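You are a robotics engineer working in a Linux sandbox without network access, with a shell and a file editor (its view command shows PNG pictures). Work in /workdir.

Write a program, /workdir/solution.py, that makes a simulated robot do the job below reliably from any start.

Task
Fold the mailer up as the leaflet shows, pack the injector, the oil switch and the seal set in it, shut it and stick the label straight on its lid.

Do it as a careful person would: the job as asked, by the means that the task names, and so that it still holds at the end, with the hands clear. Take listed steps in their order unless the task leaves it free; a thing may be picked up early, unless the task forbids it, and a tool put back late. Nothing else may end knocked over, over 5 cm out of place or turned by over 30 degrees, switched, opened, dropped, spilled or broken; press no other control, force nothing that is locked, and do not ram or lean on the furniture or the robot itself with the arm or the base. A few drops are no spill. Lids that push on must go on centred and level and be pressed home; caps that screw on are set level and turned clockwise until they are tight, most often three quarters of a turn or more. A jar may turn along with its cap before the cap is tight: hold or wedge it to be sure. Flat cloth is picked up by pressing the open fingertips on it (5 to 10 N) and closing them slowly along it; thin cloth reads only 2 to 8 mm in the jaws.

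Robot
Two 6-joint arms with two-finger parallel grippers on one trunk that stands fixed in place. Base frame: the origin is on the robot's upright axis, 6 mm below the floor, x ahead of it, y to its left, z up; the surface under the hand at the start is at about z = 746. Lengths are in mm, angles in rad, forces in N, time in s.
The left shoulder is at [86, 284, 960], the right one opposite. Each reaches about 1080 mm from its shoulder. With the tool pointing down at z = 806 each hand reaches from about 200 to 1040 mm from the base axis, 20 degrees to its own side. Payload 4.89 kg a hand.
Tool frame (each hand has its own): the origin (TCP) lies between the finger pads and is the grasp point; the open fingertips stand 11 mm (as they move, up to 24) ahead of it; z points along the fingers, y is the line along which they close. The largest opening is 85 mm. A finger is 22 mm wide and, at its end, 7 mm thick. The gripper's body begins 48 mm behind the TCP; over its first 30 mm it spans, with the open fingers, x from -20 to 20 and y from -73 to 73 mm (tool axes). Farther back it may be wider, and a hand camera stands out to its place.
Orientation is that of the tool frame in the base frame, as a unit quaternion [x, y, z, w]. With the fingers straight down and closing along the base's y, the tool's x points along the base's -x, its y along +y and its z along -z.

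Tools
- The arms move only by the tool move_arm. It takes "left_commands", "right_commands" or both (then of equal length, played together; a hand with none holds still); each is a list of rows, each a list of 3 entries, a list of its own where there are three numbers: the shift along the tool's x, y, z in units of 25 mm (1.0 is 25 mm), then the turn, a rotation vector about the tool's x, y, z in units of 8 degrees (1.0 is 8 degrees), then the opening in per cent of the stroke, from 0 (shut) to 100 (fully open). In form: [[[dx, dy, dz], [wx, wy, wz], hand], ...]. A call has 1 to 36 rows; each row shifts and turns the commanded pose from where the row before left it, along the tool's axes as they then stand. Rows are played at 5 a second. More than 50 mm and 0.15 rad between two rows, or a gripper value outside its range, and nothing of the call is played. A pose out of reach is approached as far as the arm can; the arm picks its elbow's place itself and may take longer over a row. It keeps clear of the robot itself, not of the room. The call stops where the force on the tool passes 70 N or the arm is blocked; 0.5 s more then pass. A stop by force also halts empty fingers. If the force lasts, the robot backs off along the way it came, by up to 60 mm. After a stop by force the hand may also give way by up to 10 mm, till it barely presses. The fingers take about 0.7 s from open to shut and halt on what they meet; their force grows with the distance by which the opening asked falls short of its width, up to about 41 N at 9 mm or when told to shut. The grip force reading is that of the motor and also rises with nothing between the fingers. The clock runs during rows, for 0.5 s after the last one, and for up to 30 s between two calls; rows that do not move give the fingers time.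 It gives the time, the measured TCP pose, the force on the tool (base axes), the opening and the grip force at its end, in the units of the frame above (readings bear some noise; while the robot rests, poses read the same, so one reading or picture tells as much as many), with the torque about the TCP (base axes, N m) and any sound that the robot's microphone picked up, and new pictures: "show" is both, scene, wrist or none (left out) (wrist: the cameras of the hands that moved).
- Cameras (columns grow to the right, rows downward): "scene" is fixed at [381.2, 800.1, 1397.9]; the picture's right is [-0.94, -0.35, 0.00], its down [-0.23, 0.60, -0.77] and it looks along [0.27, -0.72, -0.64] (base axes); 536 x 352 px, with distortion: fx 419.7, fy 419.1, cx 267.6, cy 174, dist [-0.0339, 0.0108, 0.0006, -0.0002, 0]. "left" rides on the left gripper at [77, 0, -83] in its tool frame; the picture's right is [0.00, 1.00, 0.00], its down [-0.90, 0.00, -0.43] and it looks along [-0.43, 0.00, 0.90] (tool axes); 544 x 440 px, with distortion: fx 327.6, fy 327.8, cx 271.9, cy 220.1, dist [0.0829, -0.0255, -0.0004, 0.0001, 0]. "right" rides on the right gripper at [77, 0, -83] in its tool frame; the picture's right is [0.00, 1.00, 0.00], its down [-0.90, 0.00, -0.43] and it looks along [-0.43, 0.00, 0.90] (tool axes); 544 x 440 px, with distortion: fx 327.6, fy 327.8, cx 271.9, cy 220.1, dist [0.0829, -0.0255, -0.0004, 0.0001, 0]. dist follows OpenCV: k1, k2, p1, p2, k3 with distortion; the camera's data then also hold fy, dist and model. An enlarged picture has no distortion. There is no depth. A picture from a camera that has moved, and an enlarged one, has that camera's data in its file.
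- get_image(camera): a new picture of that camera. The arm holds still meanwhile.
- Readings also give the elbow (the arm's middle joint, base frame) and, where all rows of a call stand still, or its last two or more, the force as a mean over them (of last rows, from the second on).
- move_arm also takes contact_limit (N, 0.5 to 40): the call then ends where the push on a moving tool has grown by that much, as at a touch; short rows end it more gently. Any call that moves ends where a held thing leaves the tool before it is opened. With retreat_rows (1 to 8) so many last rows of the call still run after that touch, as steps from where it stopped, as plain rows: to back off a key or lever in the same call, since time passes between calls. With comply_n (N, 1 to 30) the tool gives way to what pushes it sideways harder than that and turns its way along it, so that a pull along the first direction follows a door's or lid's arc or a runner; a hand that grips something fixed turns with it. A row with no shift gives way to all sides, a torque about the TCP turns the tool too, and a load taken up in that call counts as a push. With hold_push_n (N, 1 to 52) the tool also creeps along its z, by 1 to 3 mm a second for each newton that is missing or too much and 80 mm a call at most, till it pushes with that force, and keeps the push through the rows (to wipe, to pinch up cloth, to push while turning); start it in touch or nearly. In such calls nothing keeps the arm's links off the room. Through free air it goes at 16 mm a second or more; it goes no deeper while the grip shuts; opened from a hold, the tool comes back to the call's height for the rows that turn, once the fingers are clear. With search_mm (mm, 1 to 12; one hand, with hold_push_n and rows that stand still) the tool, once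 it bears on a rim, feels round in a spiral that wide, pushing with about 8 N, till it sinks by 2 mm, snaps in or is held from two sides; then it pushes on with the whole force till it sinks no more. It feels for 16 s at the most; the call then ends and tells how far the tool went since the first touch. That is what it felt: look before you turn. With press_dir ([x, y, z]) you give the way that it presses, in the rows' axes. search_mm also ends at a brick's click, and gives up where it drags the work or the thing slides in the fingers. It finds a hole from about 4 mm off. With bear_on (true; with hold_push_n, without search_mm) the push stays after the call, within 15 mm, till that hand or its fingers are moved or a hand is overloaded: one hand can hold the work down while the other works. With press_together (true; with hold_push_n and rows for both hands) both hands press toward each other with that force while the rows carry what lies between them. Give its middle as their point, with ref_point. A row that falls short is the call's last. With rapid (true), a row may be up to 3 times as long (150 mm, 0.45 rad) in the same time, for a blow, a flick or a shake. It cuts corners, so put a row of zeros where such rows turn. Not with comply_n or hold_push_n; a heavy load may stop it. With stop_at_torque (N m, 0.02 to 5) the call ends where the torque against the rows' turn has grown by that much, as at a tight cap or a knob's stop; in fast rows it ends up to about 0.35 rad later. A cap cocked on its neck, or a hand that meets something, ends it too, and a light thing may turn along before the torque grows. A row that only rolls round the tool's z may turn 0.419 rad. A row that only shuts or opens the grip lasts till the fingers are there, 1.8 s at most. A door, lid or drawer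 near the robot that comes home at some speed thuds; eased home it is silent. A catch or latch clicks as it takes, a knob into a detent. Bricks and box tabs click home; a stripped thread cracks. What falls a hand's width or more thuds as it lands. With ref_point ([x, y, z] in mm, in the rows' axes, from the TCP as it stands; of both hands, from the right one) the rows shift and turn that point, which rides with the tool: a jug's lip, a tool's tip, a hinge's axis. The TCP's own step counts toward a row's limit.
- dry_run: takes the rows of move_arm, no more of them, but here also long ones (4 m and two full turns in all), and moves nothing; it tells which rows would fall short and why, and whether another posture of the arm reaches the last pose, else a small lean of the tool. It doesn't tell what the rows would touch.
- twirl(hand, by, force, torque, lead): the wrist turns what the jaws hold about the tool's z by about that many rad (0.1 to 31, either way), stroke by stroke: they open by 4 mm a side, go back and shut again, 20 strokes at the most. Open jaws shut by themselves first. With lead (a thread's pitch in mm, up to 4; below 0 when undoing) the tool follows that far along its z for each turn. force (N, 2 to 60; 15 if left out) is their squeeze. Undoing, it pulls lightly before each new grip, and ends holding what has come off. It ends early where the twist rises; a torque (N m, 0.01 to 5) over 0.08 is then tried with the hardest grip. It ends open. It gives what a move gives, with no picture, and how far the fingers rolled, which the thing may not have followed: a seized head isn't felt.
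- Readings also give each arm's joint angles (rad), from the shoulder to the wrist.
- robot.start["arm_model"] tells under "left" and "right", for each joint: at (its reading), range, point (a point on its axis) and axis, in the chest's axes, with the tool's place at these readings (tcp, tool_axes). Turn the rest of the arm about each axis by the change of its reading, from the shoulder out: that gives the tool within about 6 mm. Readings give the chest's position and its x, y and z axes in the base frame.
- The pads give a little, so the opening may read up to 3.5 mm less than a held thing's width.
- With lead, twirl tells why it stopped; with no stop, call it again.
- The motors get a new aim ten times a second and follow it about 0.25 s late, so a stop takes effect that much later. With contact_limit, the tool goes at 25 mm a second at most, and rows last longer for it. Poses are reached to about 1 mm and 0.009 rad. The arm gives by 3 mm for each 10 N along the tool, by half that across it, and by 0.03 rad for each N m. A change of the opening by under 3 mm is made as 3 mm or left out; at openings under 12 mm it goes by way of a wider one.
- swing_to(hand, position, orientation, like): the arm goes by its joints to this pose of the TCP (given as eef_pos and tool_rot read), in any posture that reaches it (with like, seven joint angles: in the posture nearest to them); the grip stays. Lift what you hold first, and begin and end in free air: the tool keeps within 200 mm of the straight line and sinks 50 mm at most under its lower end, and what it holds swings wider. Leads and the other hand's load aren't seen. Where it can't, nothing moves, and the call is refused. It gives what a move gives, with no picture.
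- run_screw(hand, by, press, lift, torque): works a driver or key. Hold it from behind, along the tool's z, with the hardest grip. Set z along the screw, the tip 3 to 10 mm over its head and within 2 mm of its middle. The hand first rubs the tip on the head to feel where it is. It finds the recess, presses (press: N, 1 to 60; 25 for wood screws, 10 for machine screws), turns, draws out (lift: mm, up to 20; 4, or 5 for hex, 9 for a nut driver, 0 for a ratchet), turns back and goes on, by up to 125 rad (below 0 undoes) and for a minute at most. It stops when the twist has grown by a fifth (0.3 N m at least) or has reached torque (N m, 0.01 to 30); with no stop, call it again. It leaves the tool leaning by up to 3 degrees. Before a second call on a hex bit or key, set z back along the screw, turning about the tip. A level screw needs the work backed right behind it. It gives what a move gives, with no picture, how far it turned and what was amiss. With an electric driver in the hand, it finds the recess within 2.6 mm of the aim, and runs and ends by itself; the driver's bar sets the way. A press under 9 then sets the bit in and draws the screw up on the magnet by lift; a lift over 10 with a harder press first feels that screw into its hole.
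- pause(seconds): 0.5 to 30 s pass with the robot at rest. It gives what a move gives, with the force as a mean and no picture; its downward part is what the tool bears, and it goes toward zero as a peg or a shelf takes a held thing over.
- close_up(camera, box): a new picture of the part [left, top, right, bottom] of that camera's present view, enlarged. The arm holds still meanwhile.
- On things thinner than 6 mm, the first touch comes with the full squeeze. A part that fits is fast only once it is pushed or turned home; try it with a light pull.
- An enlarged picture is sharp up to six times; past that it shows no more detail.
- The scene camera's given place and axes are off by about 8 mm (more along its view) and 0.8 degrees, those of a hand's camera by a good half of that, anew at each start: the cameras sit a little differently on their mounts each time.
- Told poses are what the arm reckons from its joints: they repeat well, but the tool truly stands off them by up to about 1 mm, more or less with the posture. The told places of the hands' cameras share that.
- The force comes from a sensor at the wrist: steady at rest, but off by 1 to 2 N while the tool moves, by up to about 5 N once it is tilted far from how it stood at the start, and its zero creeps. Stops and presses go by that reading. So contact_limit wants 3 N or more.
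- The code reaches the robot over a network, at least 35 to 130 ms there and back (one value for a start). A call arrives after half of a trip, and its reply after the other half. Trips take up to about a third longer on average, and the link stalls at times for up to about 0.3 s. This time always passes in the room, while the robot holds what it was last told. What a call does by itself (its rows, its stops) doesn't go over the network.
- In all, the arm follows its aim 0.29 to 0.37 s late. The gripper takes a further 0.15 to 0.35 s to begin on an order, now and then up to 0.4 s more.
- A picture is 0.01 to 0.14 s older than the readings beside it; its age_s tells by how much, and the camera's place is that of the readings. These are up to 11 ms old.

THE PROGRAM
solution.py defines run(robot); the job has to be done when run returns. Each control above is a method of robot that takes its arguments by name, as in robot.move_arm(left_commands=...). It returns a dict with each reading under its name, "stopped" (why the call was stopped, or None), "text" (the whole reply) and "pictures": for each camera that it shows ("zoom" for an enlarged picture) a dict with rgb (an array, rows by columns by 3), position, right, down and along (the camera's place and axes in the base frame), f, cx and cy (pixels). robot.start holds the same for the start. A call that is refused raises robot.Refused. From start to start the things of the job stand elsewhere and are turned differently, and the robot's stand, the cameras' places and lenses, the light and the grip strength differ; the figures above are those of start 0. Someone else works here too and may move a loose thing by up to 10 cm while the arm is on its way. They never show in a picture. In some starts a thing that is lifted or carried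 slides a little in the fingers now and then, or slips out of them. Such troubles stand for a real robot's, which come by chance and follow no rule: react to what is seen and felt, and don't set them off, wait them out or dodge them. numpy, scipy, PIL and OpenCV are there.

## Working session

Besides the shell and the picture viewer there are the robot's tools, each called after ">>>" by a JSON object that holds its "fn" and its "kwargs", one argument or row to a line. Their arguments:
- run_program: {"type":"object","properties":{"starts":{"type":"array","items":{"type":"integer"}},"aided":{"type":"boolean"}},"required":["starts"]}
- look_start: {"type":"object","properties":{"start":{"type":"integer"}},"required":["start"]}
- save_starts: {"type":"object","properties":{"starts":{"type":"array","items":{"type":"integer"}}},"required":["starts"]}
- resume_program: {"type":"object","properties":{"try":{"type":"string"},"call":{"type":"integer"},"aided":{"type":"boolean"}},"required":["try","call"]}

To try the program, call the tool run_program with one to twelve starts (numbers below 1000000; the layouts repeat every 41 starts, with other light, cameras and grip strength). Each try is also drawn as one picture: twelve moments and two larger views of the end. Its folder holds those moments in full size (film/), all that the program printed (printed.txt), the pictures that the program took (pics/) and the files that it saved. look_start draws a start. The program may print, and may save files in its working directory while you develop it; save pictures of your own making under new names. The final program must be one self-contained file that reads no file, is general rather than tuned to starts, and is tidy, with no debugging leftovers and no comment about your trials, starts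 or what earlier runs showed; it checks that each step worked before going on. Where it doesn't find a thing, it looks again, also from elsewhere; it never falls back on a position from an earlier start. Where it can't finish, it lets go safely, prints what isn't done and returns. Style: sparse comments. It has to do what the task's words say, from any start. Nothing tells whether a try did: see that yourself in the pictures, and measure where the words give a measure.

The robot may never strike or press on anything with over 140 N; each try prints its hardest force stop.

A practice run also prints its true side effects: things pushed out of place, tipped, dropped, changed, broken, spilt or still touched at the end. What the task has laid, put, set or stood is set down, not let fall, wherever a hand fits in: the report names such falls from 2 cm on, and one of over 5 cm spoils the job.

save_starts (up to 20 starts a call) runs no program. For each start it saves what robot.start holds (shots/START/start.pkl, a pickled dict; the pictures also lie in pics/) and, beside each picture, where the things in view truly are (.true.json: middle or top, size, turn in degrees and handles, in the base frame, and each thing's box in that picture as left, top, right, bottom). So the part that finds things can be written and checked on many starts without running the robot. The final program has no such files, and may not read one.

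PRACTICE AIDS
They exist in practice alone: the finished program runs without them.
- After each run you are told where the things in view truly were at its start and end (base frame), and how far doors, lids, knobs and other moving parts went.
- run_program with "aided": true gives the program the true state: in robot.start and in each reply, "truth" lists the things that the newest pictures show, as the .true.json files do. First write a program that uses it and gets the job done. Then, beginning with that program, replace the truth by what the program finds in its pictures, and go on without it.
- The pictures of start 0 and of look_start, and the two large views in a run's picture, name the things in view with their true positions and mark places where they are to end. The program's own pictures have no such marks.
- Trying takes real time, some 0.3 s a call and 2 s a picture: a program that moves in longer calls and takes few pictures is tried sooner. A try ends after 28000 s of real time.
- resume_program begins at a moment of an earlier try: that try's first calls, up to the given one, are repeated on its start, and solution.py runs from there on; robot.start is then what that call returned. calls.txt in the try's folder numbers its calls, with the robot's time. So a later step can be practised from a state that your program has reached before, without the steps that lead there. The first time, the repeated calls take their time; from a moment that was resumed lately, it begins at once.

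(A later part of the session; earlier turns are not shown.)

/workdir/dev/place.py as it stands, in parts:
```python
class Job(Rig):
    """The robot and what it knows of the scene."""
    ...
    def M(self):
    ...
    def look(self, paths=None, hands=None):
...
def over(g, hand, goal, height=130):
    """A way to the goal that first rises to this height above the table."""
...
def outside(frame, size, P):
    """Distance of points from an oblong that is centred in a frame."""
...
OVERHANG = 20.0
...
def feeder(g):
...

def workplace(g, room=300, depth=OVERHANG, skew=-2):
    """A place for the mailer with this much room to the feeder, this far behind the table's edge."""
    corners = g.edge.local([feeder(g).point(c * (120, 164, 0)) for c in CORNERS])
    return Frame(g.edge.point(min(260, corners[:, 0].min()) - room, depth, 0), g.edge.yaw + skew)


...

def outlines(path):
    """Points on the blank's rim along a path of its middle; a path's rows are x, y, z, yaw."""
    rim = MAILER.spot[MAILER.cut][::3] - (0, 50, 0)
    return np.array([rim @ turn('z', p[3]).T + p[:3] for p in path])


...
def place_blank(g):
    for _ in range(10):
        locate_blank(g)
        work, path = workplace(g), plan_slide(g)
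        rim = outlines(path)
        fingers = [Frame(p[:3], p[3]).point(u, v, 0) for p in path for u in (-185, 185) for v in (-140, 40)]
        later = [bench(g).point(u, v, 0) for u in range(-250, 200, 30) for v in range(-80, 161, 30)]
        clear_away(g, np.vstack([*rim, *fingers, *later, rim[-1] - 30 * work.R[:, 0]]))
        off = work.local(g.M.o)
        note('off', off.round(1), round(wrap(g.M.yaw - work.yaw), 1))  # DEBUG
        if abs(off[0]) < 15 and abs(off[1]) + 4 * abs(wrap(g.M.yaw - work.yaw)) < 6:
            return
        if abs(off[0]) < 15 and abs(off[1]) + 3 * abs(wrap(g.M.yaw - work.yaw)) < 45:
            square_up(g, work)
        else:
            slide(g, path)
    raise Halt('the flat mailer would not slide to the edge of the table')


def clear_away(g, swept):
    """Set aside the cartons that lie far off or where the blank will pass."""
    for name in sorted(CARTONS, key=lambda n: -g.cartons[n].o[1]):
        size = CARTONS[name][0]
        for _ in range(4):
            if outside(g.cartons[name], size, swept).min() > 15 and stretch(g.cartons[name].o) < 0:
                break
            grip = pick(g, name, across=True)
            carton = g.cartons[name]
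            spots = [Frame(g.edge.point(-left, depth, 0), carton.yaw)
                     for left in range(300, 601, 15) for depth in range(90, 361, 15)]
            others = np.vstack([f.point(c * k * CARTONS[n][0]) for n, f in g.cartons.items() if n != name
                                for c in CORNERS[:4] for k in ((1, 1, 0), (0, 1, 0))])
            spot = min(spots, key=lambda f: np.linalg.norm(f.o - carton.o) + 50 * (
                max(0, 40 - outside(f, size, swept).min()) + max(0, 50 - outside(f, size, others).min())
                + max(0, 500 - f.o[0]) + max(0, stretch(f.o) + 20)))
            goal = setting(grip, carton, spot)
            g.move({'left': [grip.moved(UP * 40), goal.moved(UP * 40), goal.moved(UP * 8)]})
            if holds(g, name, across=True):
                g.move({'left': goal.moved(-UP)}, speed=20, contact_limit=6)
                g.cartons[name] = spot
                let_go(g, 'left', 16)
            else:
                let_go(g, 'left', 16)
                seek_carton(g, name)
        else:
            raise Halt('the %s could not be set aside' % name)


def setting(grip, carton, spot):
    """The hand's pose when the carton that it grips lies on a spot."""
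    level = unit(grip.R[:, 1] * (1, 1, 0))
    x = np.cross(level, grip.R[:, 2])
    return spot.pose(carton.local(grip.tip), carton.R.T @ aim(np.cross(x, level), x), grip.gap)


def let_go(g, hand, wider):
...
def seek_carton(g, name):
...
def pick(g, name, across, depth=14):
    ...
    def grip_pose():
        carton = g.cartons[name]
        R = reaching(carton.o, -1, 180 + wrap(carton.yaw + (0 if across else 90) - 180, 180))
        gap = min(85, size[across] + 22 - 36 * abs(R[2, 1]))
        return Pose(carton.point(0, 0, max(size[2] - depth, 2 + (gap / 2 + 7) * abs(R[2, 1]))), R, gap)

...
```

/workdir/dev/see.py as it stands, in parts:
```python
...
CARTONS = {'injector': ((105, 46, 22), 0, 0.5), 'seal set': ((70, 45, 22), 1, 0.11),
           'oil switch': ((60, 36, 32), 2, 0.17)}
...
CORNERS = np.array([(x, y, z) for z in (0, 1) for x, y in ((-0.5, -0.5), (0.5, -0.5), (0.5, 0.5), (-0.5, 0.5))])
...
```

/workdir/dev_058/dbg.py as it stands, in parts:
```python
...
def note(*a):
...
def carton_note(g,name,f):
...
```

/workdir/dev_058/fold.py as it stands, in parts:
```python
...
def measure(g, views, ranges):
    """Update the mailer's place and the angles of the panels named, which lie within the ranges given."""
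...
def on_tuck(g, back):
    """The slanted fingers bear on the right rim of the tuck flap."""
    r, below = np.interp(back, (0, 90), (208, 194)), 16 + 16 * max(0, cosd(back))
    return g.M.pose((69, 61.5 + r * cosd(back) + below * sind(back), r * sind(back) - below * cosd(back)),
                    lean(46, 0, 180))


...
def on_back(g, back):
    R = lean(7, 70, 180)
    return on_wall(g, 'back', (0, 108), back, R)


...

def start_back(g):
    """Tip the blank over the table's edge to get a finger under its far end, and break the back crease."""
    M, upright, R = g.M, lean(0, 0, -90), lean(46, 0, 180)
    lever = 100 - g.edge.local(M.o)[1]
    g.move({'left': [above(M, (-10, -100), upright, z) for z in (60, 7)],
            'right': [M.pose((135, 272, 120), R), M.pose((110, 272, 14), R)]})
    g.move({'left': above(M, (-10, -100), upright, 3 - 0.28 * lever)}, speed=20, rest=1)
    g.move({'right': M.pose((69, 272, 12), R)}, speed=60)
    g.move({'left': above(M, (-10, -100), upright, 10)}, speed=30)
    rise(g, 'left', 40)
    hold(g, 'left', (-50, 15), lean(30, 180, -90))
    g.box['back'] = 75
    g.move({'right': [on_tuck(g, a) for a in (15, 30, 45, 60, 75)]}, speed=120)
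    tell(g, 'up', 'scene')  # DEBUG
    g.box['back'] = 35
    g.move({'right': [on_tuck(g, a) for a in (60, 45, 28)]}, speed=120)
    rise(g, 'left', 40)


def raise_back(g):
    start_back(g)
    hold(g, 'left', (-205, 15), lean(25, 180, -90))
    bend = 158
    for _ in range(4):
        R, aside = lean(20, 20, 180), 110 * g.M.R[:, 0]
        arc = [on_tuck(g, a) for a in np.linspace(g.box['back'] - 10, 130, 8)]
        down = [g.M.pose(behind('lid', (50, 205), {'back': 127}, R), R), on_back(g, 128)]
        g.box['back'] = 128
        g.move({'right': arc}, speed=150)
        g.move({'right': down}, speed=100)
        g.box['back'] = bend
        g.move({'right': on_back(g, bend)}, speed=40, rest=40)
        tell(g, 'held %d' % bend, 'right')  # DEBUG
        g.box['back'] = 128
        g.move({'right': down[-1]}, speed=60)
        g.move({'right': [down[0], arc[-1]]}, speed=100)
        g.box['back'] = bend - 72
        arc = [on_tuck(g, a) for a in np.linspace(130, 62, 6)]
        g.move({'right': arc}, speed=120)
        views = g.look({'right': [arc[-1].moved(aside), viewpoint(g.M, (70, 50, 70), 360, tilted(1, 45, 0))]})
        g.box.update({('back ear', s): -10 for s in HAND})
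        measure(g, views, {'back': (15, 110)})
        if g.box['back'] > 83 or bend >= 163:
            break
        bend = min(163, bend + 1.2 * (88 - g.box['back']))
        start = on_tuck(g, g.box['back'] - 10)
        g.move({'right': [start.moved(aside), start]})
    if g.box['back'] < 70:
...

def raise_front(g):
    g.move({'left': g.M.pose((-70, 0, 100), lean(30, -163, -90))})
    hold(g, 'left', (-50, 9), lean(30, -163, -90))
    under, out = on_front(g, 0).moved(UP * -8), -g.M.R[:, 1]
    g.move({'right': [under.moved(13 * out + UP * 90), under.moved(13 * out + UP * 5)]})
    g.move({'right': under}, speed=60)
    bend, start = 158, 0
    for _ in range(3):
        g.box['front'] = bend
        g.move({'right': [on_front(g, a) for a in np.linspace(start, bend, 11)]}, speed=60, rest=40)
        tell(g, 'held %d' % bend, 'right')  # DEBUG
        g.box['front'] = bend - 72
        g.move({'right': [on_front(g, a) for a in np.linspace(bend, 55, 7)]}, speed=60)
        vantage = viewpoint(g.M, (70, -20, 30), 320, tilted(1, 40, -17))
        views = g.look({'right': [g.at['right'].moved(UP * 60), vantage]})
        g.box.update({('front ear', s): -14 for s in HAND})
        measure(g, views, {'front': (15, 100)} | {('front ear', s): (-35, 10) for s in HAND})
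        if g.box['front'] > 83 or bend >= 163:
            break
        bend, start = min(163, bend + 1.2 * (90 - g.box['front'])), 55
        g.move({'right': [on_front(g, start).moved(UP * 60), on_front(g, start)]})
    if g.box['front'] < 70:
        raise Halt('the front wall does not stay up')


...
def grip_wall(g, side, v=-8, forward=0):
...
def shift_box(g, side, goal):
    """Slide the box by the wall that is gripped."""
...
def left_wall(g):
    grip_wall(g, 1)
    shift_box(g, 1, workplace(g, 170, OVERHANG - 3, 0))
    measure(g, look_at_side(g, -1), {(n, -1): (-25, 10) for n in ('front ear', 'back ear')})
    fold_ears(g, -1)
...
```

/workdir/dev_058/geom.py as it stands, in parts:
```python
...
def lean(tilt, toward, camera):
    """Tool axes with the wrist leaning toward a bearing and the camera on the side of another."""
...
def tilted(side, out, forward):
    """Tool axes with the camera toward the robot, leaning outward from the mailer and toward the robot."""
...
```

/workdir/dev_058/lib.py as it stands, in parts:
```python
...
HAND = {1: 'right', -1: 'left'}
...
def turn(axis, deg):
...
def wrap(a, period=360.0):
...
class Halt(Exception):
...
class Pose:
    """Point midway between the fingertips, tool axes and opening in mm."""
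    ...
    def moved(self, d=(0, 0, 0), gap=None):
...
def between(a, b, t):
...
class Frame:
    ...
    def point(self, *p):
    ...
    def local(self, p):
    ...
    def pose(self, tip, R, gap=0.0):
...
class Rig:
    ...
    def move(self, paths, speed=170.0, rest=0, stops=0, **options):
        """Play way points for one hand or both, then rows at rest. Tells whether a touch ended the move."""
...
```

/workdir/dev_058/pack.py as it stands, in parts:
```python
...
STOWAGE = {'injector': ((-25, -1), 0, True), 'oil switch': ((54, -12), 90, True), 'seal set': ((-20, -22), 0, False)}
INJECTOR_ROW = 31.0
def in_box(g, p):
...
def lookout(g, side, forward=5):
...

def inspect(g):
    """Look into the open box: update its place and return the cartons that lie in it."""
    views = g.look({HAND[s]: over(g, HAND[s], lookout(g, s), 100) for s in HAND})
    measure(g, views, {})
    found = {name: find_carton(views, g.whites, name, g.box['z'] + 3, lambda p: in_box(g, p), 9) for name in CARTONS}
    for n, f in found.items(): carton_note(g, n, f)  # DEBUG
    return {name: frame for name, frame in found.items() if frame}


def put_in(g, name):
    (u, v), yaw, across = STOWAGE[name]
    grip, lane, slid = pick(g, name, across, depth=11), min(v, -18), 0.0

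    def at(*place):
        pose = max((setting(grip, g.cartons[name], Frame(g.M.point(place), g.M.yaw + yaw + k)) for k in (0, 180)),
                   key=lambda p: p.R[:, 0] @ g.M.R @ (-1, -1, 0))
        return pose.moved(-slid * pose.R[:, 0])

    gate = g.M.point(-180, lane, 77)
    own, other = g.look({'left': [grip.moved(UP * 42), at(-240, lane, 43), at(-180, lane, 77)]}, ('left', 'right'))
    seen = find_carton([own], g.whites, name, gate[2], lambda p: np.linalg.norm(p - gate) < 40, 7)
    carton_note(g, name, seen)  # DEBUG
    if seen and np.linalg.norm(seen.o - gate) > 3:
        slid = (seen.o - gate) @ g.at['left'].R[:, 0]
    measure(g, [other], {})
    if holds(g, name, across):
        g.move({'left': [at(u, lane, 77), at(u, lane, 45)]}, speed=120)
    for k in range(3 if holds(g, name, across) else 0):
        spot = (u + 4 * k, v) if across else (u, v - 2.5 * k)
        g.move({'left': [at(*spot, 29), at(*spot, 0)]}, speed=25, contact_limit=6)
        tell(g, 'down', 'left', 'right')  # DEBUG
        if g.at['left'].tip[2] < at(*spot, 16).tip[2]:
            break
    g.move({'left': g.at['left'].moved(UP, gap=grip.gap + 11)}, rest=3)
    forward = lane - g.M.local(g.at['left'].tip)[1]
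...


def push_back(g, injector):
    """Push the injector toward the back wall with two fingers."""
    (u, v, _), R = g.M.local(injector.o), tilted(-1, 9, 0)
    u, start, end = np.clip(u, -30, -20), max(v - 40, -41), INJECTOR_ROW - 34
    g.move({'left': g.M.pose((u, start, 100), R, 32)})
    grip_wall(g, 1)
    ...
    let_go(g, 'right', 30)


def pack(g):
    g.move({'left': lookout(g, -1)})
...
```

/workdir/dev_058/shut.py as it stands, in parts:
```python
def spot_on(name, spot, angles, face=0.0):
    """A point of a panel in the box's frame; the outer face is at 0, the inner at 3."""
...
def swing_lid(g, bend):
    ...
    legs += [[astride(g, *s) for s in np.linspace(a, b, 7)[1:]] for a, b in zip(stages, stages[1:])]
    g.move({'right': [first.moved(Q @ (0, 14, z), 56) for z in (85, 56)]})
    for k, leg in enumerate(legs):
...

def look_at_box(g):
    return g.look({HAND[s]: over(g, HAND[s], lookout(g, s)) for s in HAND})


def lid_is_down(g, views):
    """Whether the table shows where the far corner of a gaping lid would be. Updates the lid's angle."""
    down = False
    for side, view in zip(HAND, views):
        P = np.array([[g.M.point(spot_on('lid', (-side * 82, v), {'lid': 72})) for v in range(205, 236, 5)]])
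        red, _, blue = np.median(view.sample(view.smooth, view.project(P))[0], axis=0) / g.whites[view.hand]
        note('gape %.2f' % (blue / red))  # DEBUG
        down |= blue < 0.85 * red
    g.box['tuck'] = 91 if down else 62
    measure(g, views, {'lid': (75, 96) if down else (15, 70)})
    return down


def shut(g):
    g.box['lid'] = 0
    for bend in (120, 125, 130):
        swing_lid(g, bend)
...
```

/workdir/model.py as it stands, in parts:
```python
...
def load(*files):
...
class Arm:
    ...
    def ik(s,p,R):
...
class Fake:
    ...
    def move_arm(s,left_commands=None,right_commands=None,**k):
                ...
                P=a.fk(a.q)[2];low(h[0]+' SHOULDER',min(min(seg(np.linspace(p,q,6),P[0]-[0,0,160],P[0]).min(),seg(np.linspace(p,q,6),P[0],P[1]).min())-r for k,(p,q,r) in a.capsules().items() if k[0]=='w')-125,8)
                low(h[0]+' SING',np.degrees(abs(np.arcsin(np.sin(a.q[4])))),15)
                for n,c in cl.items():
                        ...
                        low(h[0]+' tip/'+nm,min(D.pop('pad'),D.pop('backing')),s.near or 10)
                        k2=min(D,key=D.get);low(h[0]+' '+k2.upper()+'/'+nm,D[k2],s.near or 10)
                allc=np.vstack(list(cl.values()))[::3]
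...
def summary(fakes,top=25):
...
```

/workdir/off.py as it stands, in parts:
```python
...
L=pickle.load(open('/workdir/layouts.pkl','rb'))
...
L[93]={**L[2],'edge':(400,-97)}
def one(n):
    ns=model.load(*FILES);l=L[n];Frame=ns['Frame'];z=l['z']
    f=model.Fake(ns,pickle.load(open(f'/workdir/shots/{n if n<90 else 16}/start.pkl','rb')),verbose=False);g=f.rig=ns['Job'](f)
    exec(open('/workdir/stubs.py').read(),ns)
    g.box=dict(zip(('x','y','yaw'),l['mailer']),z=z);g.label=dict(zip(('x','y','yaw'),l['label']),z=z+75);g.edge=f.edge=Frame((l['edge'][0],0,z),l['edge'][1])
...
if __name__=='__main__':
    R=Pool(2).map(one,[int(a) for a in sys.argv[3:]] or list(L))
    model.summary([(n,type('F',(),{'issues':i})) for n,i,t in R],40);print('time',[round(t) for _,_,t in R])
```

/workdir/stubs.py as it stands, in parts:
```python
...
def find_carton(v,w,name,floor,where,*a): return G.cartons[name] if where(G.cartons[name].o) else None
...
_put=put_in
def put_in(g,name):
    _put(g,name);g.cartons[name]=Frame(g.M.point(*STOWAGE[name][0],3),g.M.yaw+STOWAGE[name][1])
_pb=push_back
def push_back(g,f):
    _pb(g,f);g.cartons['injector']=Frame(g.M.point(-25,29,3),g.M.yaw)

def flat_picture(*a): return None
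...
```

```bash
cd /workdir && grep -c "support nan" runs/05*/log.txt | grep -v ":0"; python3 - <<'E'
s=open('dev/place.py').read()
old=s[s.index("def workplace("):s.index("def outlines(")]
new='''def workplace(g, room=300, depth=OVERHANG):
    """A place for the mailer this far behind the table's edge, with this much room to a feeder abreast of it."""
    u, v, _ = g.edge.local([feeder(g).point(c * (120, 164, 0)) for c in CORNERS]).T
    u += 0.6 * np.maximum(0, v - depth - 120)
    return Frame(g.edge.point(min(260, *u) - room, depth, 0), g.edge.yaw)


def bench(g, room=230):
    """Where the folded box is packed and shut."""
    return workplace(g, room, np.clip(620 - g.edge.o[0], 85, 210))


'''
s=s.replace(old,new)
s=s.replace("""        clear_away(g, np.vstack([*rim, *fingers, *later, rim[-1] - 30 * work.R[:, 0]]))""","""        later += [work.point(u, v, 0) for u in (-135, -170) for v in (250, 290)]
        clear_away(g, np.vstack([*rim, *fingers, *later, rim[-1] - 30 * work.R[:, 0]]))""")
open('dev/place.py','w').write(s)
s=open('dev/fold.py').read()
a,b=s.index("def start_back"),s.index("def raise_front")
t=s[a:b].replace("'left'","'L'").replace("'right'","'left'").replace("'L'","'right'")
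for x,y in (("lean(46, 0, 180)","lean(46, 180, 0)"),("(-10, -100)","(10, -100)"),("(135, 272","(-135, 272"),("(110, 272","(-110, 272"),("(69, 272","(-69, 272"),
  ("(-50, 15), lean(30, 180, -90)","(50, 15), lean(30, 0, -90)"),("(-205, 15), lean(25, 180, -90)","(205, 15), lean(25, 0, -90)"),("lean(20, 20, 180), 110 *","lean(20, 160, 0), -110 *"),
  ("(50, 205)","(-50, 205)"),("(70, 50, 70), 360, tilted(1,","(-70, 50, 70), 360, tilted(-1,")):
    assert x in t,x; t=t.replace(x,y)
s=s[:a]+t+s[b:]
s=s.replace("the right rim of the tuck","the left rim of the tuck").replace("g.M.pose((69, 61.5","g.M.pose((-69, 61.5").replace("lean(46, 0, 180))","lean(46, 180, 0))").replace("lean(7, 70, 180)","lean(7, 110, 0)").replace("workplace(g, 170, OVERHANG - 3, 0)","workplace(g, 170, OVERHANG - 3)")
open('dev/fold.py','w').write(s)
s=open('off.py').read()
s=s.replace("def one(n):","""L[94]={**L[27],'label':(930,-130,-128)};L[95]={**L[30],'edge':(410,-96),'label':(780,-150,-90)};L[96]={**L[27],'edge':(595,-96),'label':(950,-150,-90)}
def one(n):""")
open('off.py','w').write(s)
E
time python3 off.py raise_back raise_front 0 16 21 27 31 35 90 91 92 95
```

```text
start_back:12<raise_back:1 l KNUCKLE/tuck 1
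start_back:15<raise_back:1 l KNUCKLE/tuck 0; l LINK/tuck 2
raise_front:4 r w1/TRUNK 1 x1@91; r w2/TRUNK -1 x1@91
raise_front:5 r w1/TRUNK 6 x1@91; r w2/TRUNK 4 x1@91
raise_front:9 r w2/TRUNK 8 x1@91
time [82, 82, 82, 82, 82, 82, 82, 82, 82, 82]
real	0m12.769s
user	0m21.802s
sys	0m0.137s
```

```bash
cd /workdir && python3 - <<'E'
s=open('dev/place.py').read()
a,b=s.index("        later = [bench"),s.index("        off = work.local")
s=s[:a]+'''        fingers += [work.point(u, v, 0) for u in (-135, -170) for v in (250, 290)]
        for name in sorted(CARTONS, key=lambda n: -g.cartons[n].o[1]):
            set_aside(g, name, np.vstack([*rim, *fingers, *around_bench(g), rim[-1] - 30 * work.R[:, 0]]))
'''+s[b:]
a,b=s.index("def clear_away"),s.index("def setting")
body=s[a:b].split('\n')[3:]
s=s[:a]+'''def set_aside(g, name, swept):
    """Move a carton if it lies far off or near these points."""
'''+'\n'.join(l[4:] for l in body)+s[b:]
s=s.replace('''def outlines(''','''def around_bench(g):
    place = bench(g)
    return [place.point(u, v, 0) for u in range(-250, 200, 30) for v in range(-80, 161, 30)]


def outlines(''')
open('dev/place.py','w').write(s)
s=open('dev/pack.py').read()
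a,b=s.index("def inspect"),s.index("    grip, lane, slid")
s=s[:a]+'''def look_at_box(g):
    return g.look({HAND[s]: over(g, HAND[s], lookout(g, s), 100) for s in HAND})


def inspect(g):
    """Look into the open box: update its place and that of the cartons in it."""
    views = g.look({HAND[s]: over(g, HAND[s], lookout(g, s), 100) for s in HAND})
    measure(g, views, {})
    for name, known in g.cartons.items():
        g.cartons[name] = find_carton(views, g.whites, name, g.box['z'] + 3, lambda p: in_box(g, p), 9) or known
        carton_note(g, name, None if g.cartons[name] is known else g.cartons[name])  # DEBUG


def put_in(g, name):
    (u, v), yaw, across = STOWAGE[name]
    if name == 'seal set':
        # Beside the oil switch, or squarely on top of it where that leaves no room.
        switch = g.M.local(g.cartons['oil switch'].o)[0]
        u = switch if abs(switch) < 28 else np.clip(switch - 74 * np.sign(switch), -27, 27)
'''+s[b:]
s=s[:s.index("def look_at_box")]+s[s.index("def inspect"):]
s=s.replace("def push_back(g, injector):","def push_back(g):").replace("g.M.local(injector.o)","g.M.local(g.cartons['injector'].o)")
s=s[:s.index("def pack")]+'''def haul(g, goal):
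    grip_wall(g, 1)
    shift_box(g, 1, goal)
    let_go(g, 'right', 30)


def stow(g, name):
    for _ in range(4):
        put_in(g, name)
        inspect(g)
        if not in_box(g, g.cartons[name].o):
            seek_carton(g, name)
        if in_box(g, g.cartons[name].o):
            return
        if outside(g.M, (240, 126), g.cartons[name].o) < 85:
            # The hand has no room beside the box.
            haul(g, bench(g, 165))
            set_aside(g, name, around_bench(g))
            haul(g, bench(g))
        inspect(g)
    raise Halt('the %s is not in the box' % name)


def pack(g):
    g.move({'left': lookout(g, -1)})
    shift_box(g, 1, bench(g))
    let_go(g, 'right', 30)
    inspect(g)
    stow(g, 'injector')
    for _ in range(3):
        if g.M.local(g.cartons['injector'].o)[1] < INJECTOR_ROW - 4:
            push_back(g)
            inspect(g)
    stow(g, 'oil switch')
    stow(g, 'seal set')
    if np.linalg.norm(g.M.o - bench(g).o) > 25 or abs(wrap(g.M.yaw - bench(g).yaw)) > 8:
        haul(g, bench(g))
        inspect(g)
'''
open('dev/pack.py','w').write(s)
s=open('stubs.py').read()
s=s.replace("""    _put(g,name);g.cartons[name]=Frame(g.M.point(*STOWAGE[name][0],3),g.M.yaw+STOWAGE[name][1])
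""","""    _put(g,name);g.cartons[name]=Frame(g.M.point(*STOWAGE[name][0],3),g.M.yaw+STOWAGE[name][1])
    if __import__('os').environ.get('SLIP') and name not in _slipped:
        _slipped.add(name);g.cartons[name]=Frame(g.M.point(-105-CARTONS[name][0][name=='oil switch']/2,-18,0),g.M.yaw+STOWAGE[name][1])
_slipped=set()
""").replace("def push_back(g,f):\n    _pb(g,f)","def push_back(g):\n    _pb(g)")
open('stubs.py','w').write(s)
E
sed -n '/^def place_blank/,/^def setting/p' dev/place.py; time SLIP=1 timeout 560 python3 off.py place_blank stick_label 16 21 27 29 30 31 35 4 22 94 95 96
```

```text
def place_blank(g):
    for _ in range(10):
        locate_blank(g)
        work, path = workplace(g), plan_slide(g)
        rim = outlines(path)
        fingers = [Frame(p[:3], p[3]).point(u, v, 0) for p in path for u in (-185, 185) for v in (-140, 40)]
        fingers += [work.point(u, v, 0) for u in (-135, -170) for v in (250, 290)]
        for name in sorted(CARTONS, key=lambda n: -g.cartons[n].o[1]):
            set_aside(g, name, np.vstack([*rim, *fingers, *around_bench(g), rim[-1] - 30 * work.R[:, 0]]))
        off = work.local(g.M.o)
        note('off', off.round(1), round(wrap(g.M.yaw - work.yaw), 1))  # DEBUG
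        if abs(off[0]) < 15 and abs(off[1]) + 4 * abs(wrap(g.M.yaw - work.yaw)) < 6:
            return
        if abs(off[0]) < 15 and abs(off[1]) + 3 * abs(wrap(g.M.yaw - work.yaw)) < 45:
            square_up(g, work)
        else:
            slide(g, path)
    raise Halt('the flat mailer would not slide to the edge of the table')


def set_aside(g, name, swept):
    """Move a carton if it lies far off or near these points."""
    size = CARTONS[name][0]
    for _ in range(4):
        if outside(g.cartons[name], size, swept).min() > 15 and stretch(g.cartons[name].o) < 0:
            break
        grip = pick(g, name, across=True)
        carton = g.cartons[name]
        spots = [Frame(g.edge.point(-left, depth, 0), carton.yaw)
                 for left in range(300, 601, 15) for depth in range(90, 361, 15)]
        others = np.vstack([f.point(c * k * CARTONS[n][0]) for n, f in g.cartons.items() if n != name
                            for c in CORNERS[:4] for k in ((1, 1, 0), (0, 1, 0))])
        spot = min(spots, key=lambda f: np.linalg.norm(f.o - carton.o) + 50 * (
            max(0, 40 - outside(f, size, swept).min()) + max(0, 50 - outside(f, size, others).min())
            + max(0, 500 - f.o[0]) + max(0, stretch(f.o) + 20)))
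        goal = setting(grip, carton, spot)
        g.move({'left': [grip.moved(UP * 40), goal.moved(UP * 40), goal.moved(UP * 8)]})
        if holds(g, name, across=True):
            g.move({'left': goal.moved(-UP)}, speed=20, contact_limit=6)
            g.cartons[name] = spot
            let_go(g, 'left', 16)
        else:
            let_go(g, 'left', 16)
            seek_carton(g, name)
    else:
        raise Halt('the %s could not be set aside' % name)


def setting(grip, carton, spot):
start_back:12<raise_back:1 l KNUCKLE/tuck 1
start_back:15<raise_back:1 l KNUCKLE/tuck 0; l LINK/tuck 2
fold_ears:10<right_wall:1 r LINK/back ear+ -2; r SBOX/wing+ -1; r W3/things 15
fold_ears:13<right_wall:1 r SBOX/wing+ -1; r W3/things 15; r LINK/back ear+ -1
latch_side:9<right_latch:1 r LINK/outer+ 1; r LINK/top+ -0; r KNUCKLE/inner+ -3; r KNUCKLE/top+ 1; r KNUCKLE/outer+ -0
latch_side:15<right_latch:1 r LINK/outer+ -0; r KNUCKLE/top+ -0; r KNUCKLE/inner+ -4; r LINK/front ear+ 3; r KNUCKLE/outer+ -0; r LINK/top+ -0; r LINK/inner+ -7; r PALM/front ear+ -11; r PALM/outer+ -12; r PALM/top+ -12; r KNUCKLE
latch_side:18<right_latch:1 r LINK/front ear+ 3; r KNUCKLE/outer+ -0; r PALM/top+ -1; r LINK/inner+ -7; r PALM/front ear+ 4; r PALM/outer+ 1; r KNUCKLE/inner+ -0
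latch_side:24<right_latch:1 r PALM/front ear+ -11; r PALM/outer+ -12; r PALM/top+ -12; r PALM/inner+ -12
latch_side:27<right_latch:1 r PALM/front ear+ 4; r PALM/outer+ 1; r PALM/top+ -1; r PALM/inner+ 0
fold_ears:10<left_wall:4 l SBOX/wing- -5; l LINK/back ear- -3; l W3/things 9; l SBOX/lid 4
fold_ears:13<left_wall:4 l SBOX/lid 4; l SBOX/wing- -5; l W3/things 9; l LINK/back ear- -2; l KNUCKLE/back ear- 3
latch_side:9<left_roll:2 l LINK/outer- -0; l LINK/top- -0; l KNUCKLE/inner- -2
latch_side:15<left_roll:2 l KNUCKLE/outer- -0; l KNUCKLE/top- -0; l LINK/inner- -7; l LINK/front ear- 3; l LINK/outer- -0; l LINK/top- -0; l PALM/front ear- -12; l PALM/outer- -12; l PALM/top- -12; l KNUCKLE/back ear- 3; l KNUCKLE
latch_side:18<left_roll:2 l LINK/front ear- 3; l LINK/outer- -0; l LINK/top- -0; l LINK/inner- -6; l PALM/outer- 1; l PALM/top- -0; l PALM/inner- -1
latch_side:24<left_roll:2 l PALM/front ear- -11; l PALM/outer- -12; l PALM/top- -12; l PALM/inner- -12
latch_side:27<left_roll:2 l PALM/outer- 1; l PALM/top- 0; l PALM/inner- -1
put_in:24<stow:2 l LINK/lid -2; l REACH -576 x1@16; l JOINT5 0 x1@16; l KNUCKLE/top+ 2; l KNUCKLE/inner+ 2
put_in:28<stow:2 l KNUCKLE/front 2 x9@4; l LINK/back 4; l LINK/lid -2; l REACH -575 x1@16; l JOINT5 0 x1@16; l LINK/front 2 x4@35; l KNUCKLE/outer+ 3; l KNUCKLE/top+ 1; l KNUCKLE/inner+ 1; l KNUCKLE/top- 3 x10@4; l KNUCKLE/inner- 
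put_in:30<stow:2 l LINK/lid -1; l REACH -577 x1@16; l JOINT5 0 x1@16
put_in:14<stow:2 l JOINT5 0 x1@16; l REACH -499 x1@16
put_in:21<stow:2 l REACH -577 x1@16; l JOINT5 0 x1@16
inspect:2<stow:3 l REACH -765 x1@16; l JOINT5 0 x1@16
grip_wall:2<push_back:5 HANDS 12
push_back:6<pack:8 HANDS 14
push_back:7<pack:8 HANDS 11; l LINK/front 1
push_back:8<pack:8 HANDS 11
push_back:9<pack:8 HANDS 13
let_go:2<push_back:10 HANDS 13
inspect:2<pack:9 HANDS 15
pinch_tuck:2<fold_wing:3 r KNUCKLE/tuck -1; l KNUCKLE/tuck -1
grip_wall:2<fold_tuck:2 r LINK/front 4
grip_wall:3<fold_tuck:2 r LINK/front 4; r KNUCKLE/front ear+ 4; r KNUCKLE/outer+ 0; r KNUCKLE/top+ -0; r KNUCKLE/inner+ -0
fold_tuck:4 l KNUCKLE/tuck 1
fold_tuck:7 l KNUCKLE/tuck 2
fold_tuck:9 r LINK/front 4
swing_lid:14<shut:3 l LINK/lid -0
swing_lid:10<shut:3 r REACH -98 x3@27; r JOINT2 0 x3@27; r W3/things -10 x1@27
set_aside:16<stow:11 l CAM/wing- 4 x1@4
time [810, 764, 786, 749, 752, 755, 753, 778, 751, 784, 791, 783]
real	1m43.753s
user	3m22.676s
sys	0m0.321s
```

```bash
cd /workdir && cat > r2.py <<'E'
import model,numpy as np,copy
ns=model.load(*[f+'.py' for f in 'lib geom see place fold pack shut label main dbg'.split()]); globals().update({k:v for k,v in ns.items() if not k.startswith('__')})
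print(np.degrees(model.Arm('left').rng).round().tolist())
class G: pass
def astr(g,l,lid, tuck, r, b):
    front, back = [spot_on(name, (0, 242.3 + d), {'lid': lid, 'tuck': tuck}) for name, d in (('tuck', r), ('lid', -b))]
    span = back - front
    R = turn('x', np.degrees(np.arctan2(span[2], span[1]))) @ lean(l, 0, 0)
    return g.M.pose((front + back) / 2 - 1.2 * R[:, 2], R, np.linalg.norm(span))
def elbow(x,y,yaw,l,zs):
    g=G(); g.M=Frame((x,y,750),yaw); a=model.Arm('right'); p0=lookout(g,1,-14); a.ik(p0.tcp,p0.R); f=astr(g,l,0,92,36,12); m=999
    for p in [f.moved(g.M.R@(0,14,z),56) for z in zs]+[f]:
        for t in np.linspace(.1,1,10):
            q=between(p0,p,t); e=a.ik(q.tcp,q.R)
            if e>1: return -1
            m=min(m,np.degrees(a.q[2]))
        p0=p
    return round(m)
for l,zs in ((15,(85,56)),(22,(85,56)),(28,(85,56))):
  for x in (620,650,680):
    print(l,x,[[elbow(x,y,yaw,l,zs) for y in (20,50,80,110,140)] for yaw in (-83,-97)])
E
python3 r2.py
```

```text
[[-170.0, 170.0], [-95.0, 112.0], [2.0, 159.0], [-66.0, 273.0], [-170.0, 170.0], [-175.0, 175.0]]
15 620 [[39, 33, 25, 13, -1], [51, 47, 42, 36, 29]]
15 650 [[26, 17, -1, -1, -1], [42, 37, 31, 23, 8]]
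15 680 [[-1, -1, -1, -1, -1], [31, 24, 13, -1, -1]]
22 620 [[46, 41, 36, 29, 19], [58, 55, 51, 47, 41]]
22 650 [[35, 30, 22, 6, -1], [51, 47, 42, 37, 30]]
22 680 [[21, 8, -1, -1, -1], [41, 37, 31, 24, 12]]
28 620 [[51, 47, 43, 38, 31], [64, 61, 58, 54, 50]]
28 650 [[42, 37, 32, 25, 13], [57, 54, 50, 46, 41]]
28 680 [[30, 24, 14, -1, -1], [49, 45, 41, 36, 30]]
```

```bash
cd /workdir && python3 - <<'E'
s=open('r2.py').read()
exec(s.replace("((15,(85,56)),(22,(85,56)),(28,(85,56)))","((15,(56,)),(15,(22,)),(20,(56,)))").replace("print(np.deg","#"))
# roll range for the left hand
for p in ((620,50),(600,300),(850,450),(550,550),(900,200)):
    out=[]
    for cam in (40,60,90,180,240,270,300):
        a=model.Arm('left'); 
        for c in np.linspace(180,cam,12): q=Pose((*p,760),lean(0,0,c),50); e=a.ik(q.tcp,q.R)
        out.append(round(np.degrees(a.q[5])) if e<1 else None)
    print(p,out)
E
```

```text
15 620 [[43, 38, 31, 22, -1], [55, 51, 46, 41, 34]]
15 650 [[33, 25, 14, -1, -1], [46, 42, 36, 29, 20]]
15 680 [[16, -1, -1, -1, -1], [36, 30, 22, 8, -1]]
15 620 [[48, 43, 37, 30, 19], [58, 55, 50, 45, 39]]
15 650 [[38, 32, 24, 10, -1], [50, 46, 41, 35, 27]]
15 680 [[25, 14, -1, -1, -1], [41, 36, 30, 21, -1]]
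20 620 [[48, 43, 38, 31, 22], [60, 56, 52, 48, 43]]
20 650 [[38, 33, 25, 14, -1], [52, 48, 44, 38, 32]]
20 680 [[25, 15, -1, -1, -1], [43, 38, 33, 26, 15]]
(620, 50) [-118, -98, -68, 22, 82, 112, 142]
(600, 300) [-142, -122, -92, -1, 59, 89, 118]
(850, 450) [-152, -132, -102, -12, 48, 78, 108]
(550, 550) [-170, -150, -120, -30, 30, 60, 90]
(900, 200) [-134, -114, -84, 6, 66, 96, 126]
```

```bash
cd /workdir && sed -i 's/u += 0.6 \* np.maximum/u += np.maximum/; s/180 + wrap(carton.yaw + (0 if across else 90) - 180, 180)/160 + wrap(carton.yaw + (0 if across else 90) - 160, 180)/' dev/place.py && sed -i 's/first.moved(Q @ (0, 14, z), 56) for z in (85, 56)/first.moved(Q @ (z - 30, 14, z), 56) for z in (85, 56)/' dev/shut.py && sed -i "s/                low(h\[0\]+' SING'/                low(h[0]+' ELBOW',np.degrees(a.q[2]),27)\n&/" model.py && tail -6 model.py && python3 - <<'E'
s=open('/workdir/off.py').read()
s=s.replace("    model.summary(","    if os.environ.get('ONLY'): R=[(n,[(w,{k:v for k,v in W.items() if __import__('re').search(os.environ['ONLY'],k)}) for w,W in i],t) for n,i,t in R]\n    model.summary(")
open('/workdir/off.py','w').write(s)
E
ONLY='REACH|ELBOW|JOINT|SING|SHOULDER|TRUNK|feeder|label|ARMS|TABLE|W1|W2|FORE' timeout 575 python3 off.py place_blank stick_label | cut -c1-220
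```

```text
    if e>1: return False
    for k,(p,q,r) in C.items():
        pts=np.linspace(p,q,8)
        if k[0]=='w' and min(seg(pts,P[0]-[0,0,160],P[0]).min(),seg(pts,P[0],P[1]).min())-r<125: return False
        if k!='upper' and box(pts,(-130,-520,700),(150,520,800)).min()-r<35: return False
    return True
pick:12<set_aside:6 l ELBOW 23 x10@23
pick:22<set_aside:6 l ELBOW 26 x8@23
shove:2<slide:8 l ELBOW 20 x4@32; r ELBOW 21 x5@5
locate_blank:2<place_blank:2 l ELBOW 22 x2@6; r ELBOW 19 x2@33
swing_lid:10<shut:3 r ELBOW 26 x1@27
swing_lid:16<shut:3 r ELBOW 27 x1@27
fold_ears:8<right_wall:1 r LINK/feeder 4 x1@35
raise_front:4 r w1/TRUNK 1 x1@91; r w2/TRUNK -1 x1@91; r w3/TRUNK 3 x1@93
raise_front:5 r w1/TRUNK 6 x1@91; r w2/TRUNK 4 x1@91; r w3/TRUNK 6 x1@93
raise_front:9 r w2/TRUNK 8 x1@91
time [581, 611, 615, 605, 600, 631, 634, 605, 608, 591, 595, 615, 606, 618, 630, 612, 630, 591, 636, 577, 644, 588, 577, 615, 595, 618, 613, 608, 610, 574, 578, 581, 587, 647, 591, 580, 629, 633, 587, 616, 607, 614, 606]
```

```bash
cd /workdir && python3 - <<'E'
s=open('dev/place.py').read()
s=s.replace("[feeder(g).point(c * (120, 164, 0)) for c in CORNERS]).T","[feeder(g).point(x, y, 0) for x in (-60, 0, 60) for y in range(-82, 83, 20)]).T")
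s=s.replace("u += np.maximum(0, v - depth - 120)","u += np.interp(v - depth, (150, 200, 300), (0, 90, 170))")
open('dev/place.py','w').write(s)
s=open('model.py').read()
s=s.replace("D[k2],s.near or 10)","D[k2],25 if nm in('feeder','label') else s.near or 10)")
open('model.py','w').write(s)
s=open('off.py').read()
s=s.replace("def one(n):","""rng=np.random.default_rng(1)
for n in range(100,124):
    ex,d=rng.uniform(410,590),rng.uniform(130,400);ey=rng.uniform(-96,-83)
    L[n]={**L[0],'edge':(ex,ey),'mailer':(ex+100,200,-90),'label':(ex+d,-np.interp(d,(130,360),(235,90))-rng.uniform(0,60),rng.uniform(-131,-55))}|{k:(650+90*i,520,0) for i,k in enumerate(('injector','seal set','oil switch'))}
def one(n):""").replace("or list(L))","or [n for n in L if n<100])")
open('off.py','w').write(s)
E
export ONLY='REACH|ELBOW|JOINT|SING|SHOULDER|TRUNK|feeder|label|ARMS|TABLE|W1|W2|FORE'; timeout 575 python3 off.py raise_back stick_label $(seq 100 123) 0 4 7 16 17 21 22 27 29 30 31 32 35 | cut -c1-260
```

```text
roll_side:4<right_wall:2 r PALM/label 25 x1@112
fold_ears:8<right_wall:1 r LINK/feeder 22 x3@113; r LINK/label 23 x1@123
swing_lid:10<shut:3 r ELBOW 14 x1@117
swing_lid:16<shut:3 r ELBOW 9 x1@117
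time [553, 552, 552, 551, 553, 553, 552, 551, 553, 553, 552, 554, 553, 553, 553, 555, 552, 553, 551, 552, 552, 553, 552, 552, 555, 551, 550, 550, 551, 549, 549, 553, 550, 552, 554, 550, 551]
```

```bash
cd /workdir && cat > dev/exp.py <<'E'
DROPS={(934,-92):{'oil switch':-125},(932,-107):{'injector':-160,'seal set':-142},(793,-182):{'oil switch':0},(686,-292):{'oil switch':-88},(541,-235):{'injector':-70}}
_move=Job.move
def _m(g,paths,**k):
    import sys
    f=sys._getframe(1)
    if f.f_code.co_name=='put_in' and k.get('speed')==120:
        D=[d for p,d in DROPS.items() if np.hypot(p[0]-g.label['x'],p[1]-g.label['y'])<15]
        if D and f.f_locals['name'] in D[0]:
            p=f.f_locals['at'](D[0].pop(f.f_locals['name']),f.f_locals['lane'],77); note('TEST DROP')
            _move(g,{'left':p},speed=120,rest=2); _move(g,{'left':p.moved(gap=p.gap+12)},rest=4); _move(g,{'left':p},rest=3)
    return _move(g,paths,**k)
Job.move=_m
E
python3 mk.py survey stick_label; cat st.sh
```

```text
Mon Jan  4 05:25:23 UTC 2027
#!/bin/bash
# summary of the last run's starts
cd /workdir; r=${1:-$(ls runs | tail -1 | cut -c1-3)}
for d in runs/${r}_*; do echo "== $d $(grep STAGE $d/log.txt | tail -1) $(grep -E 'HALT|CRASH|DONE|Error' $d/log.txt | cut -c1-150)"; grep -E "${2:-SEE end}" $d/log.txt | cut -c1-150; done
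```

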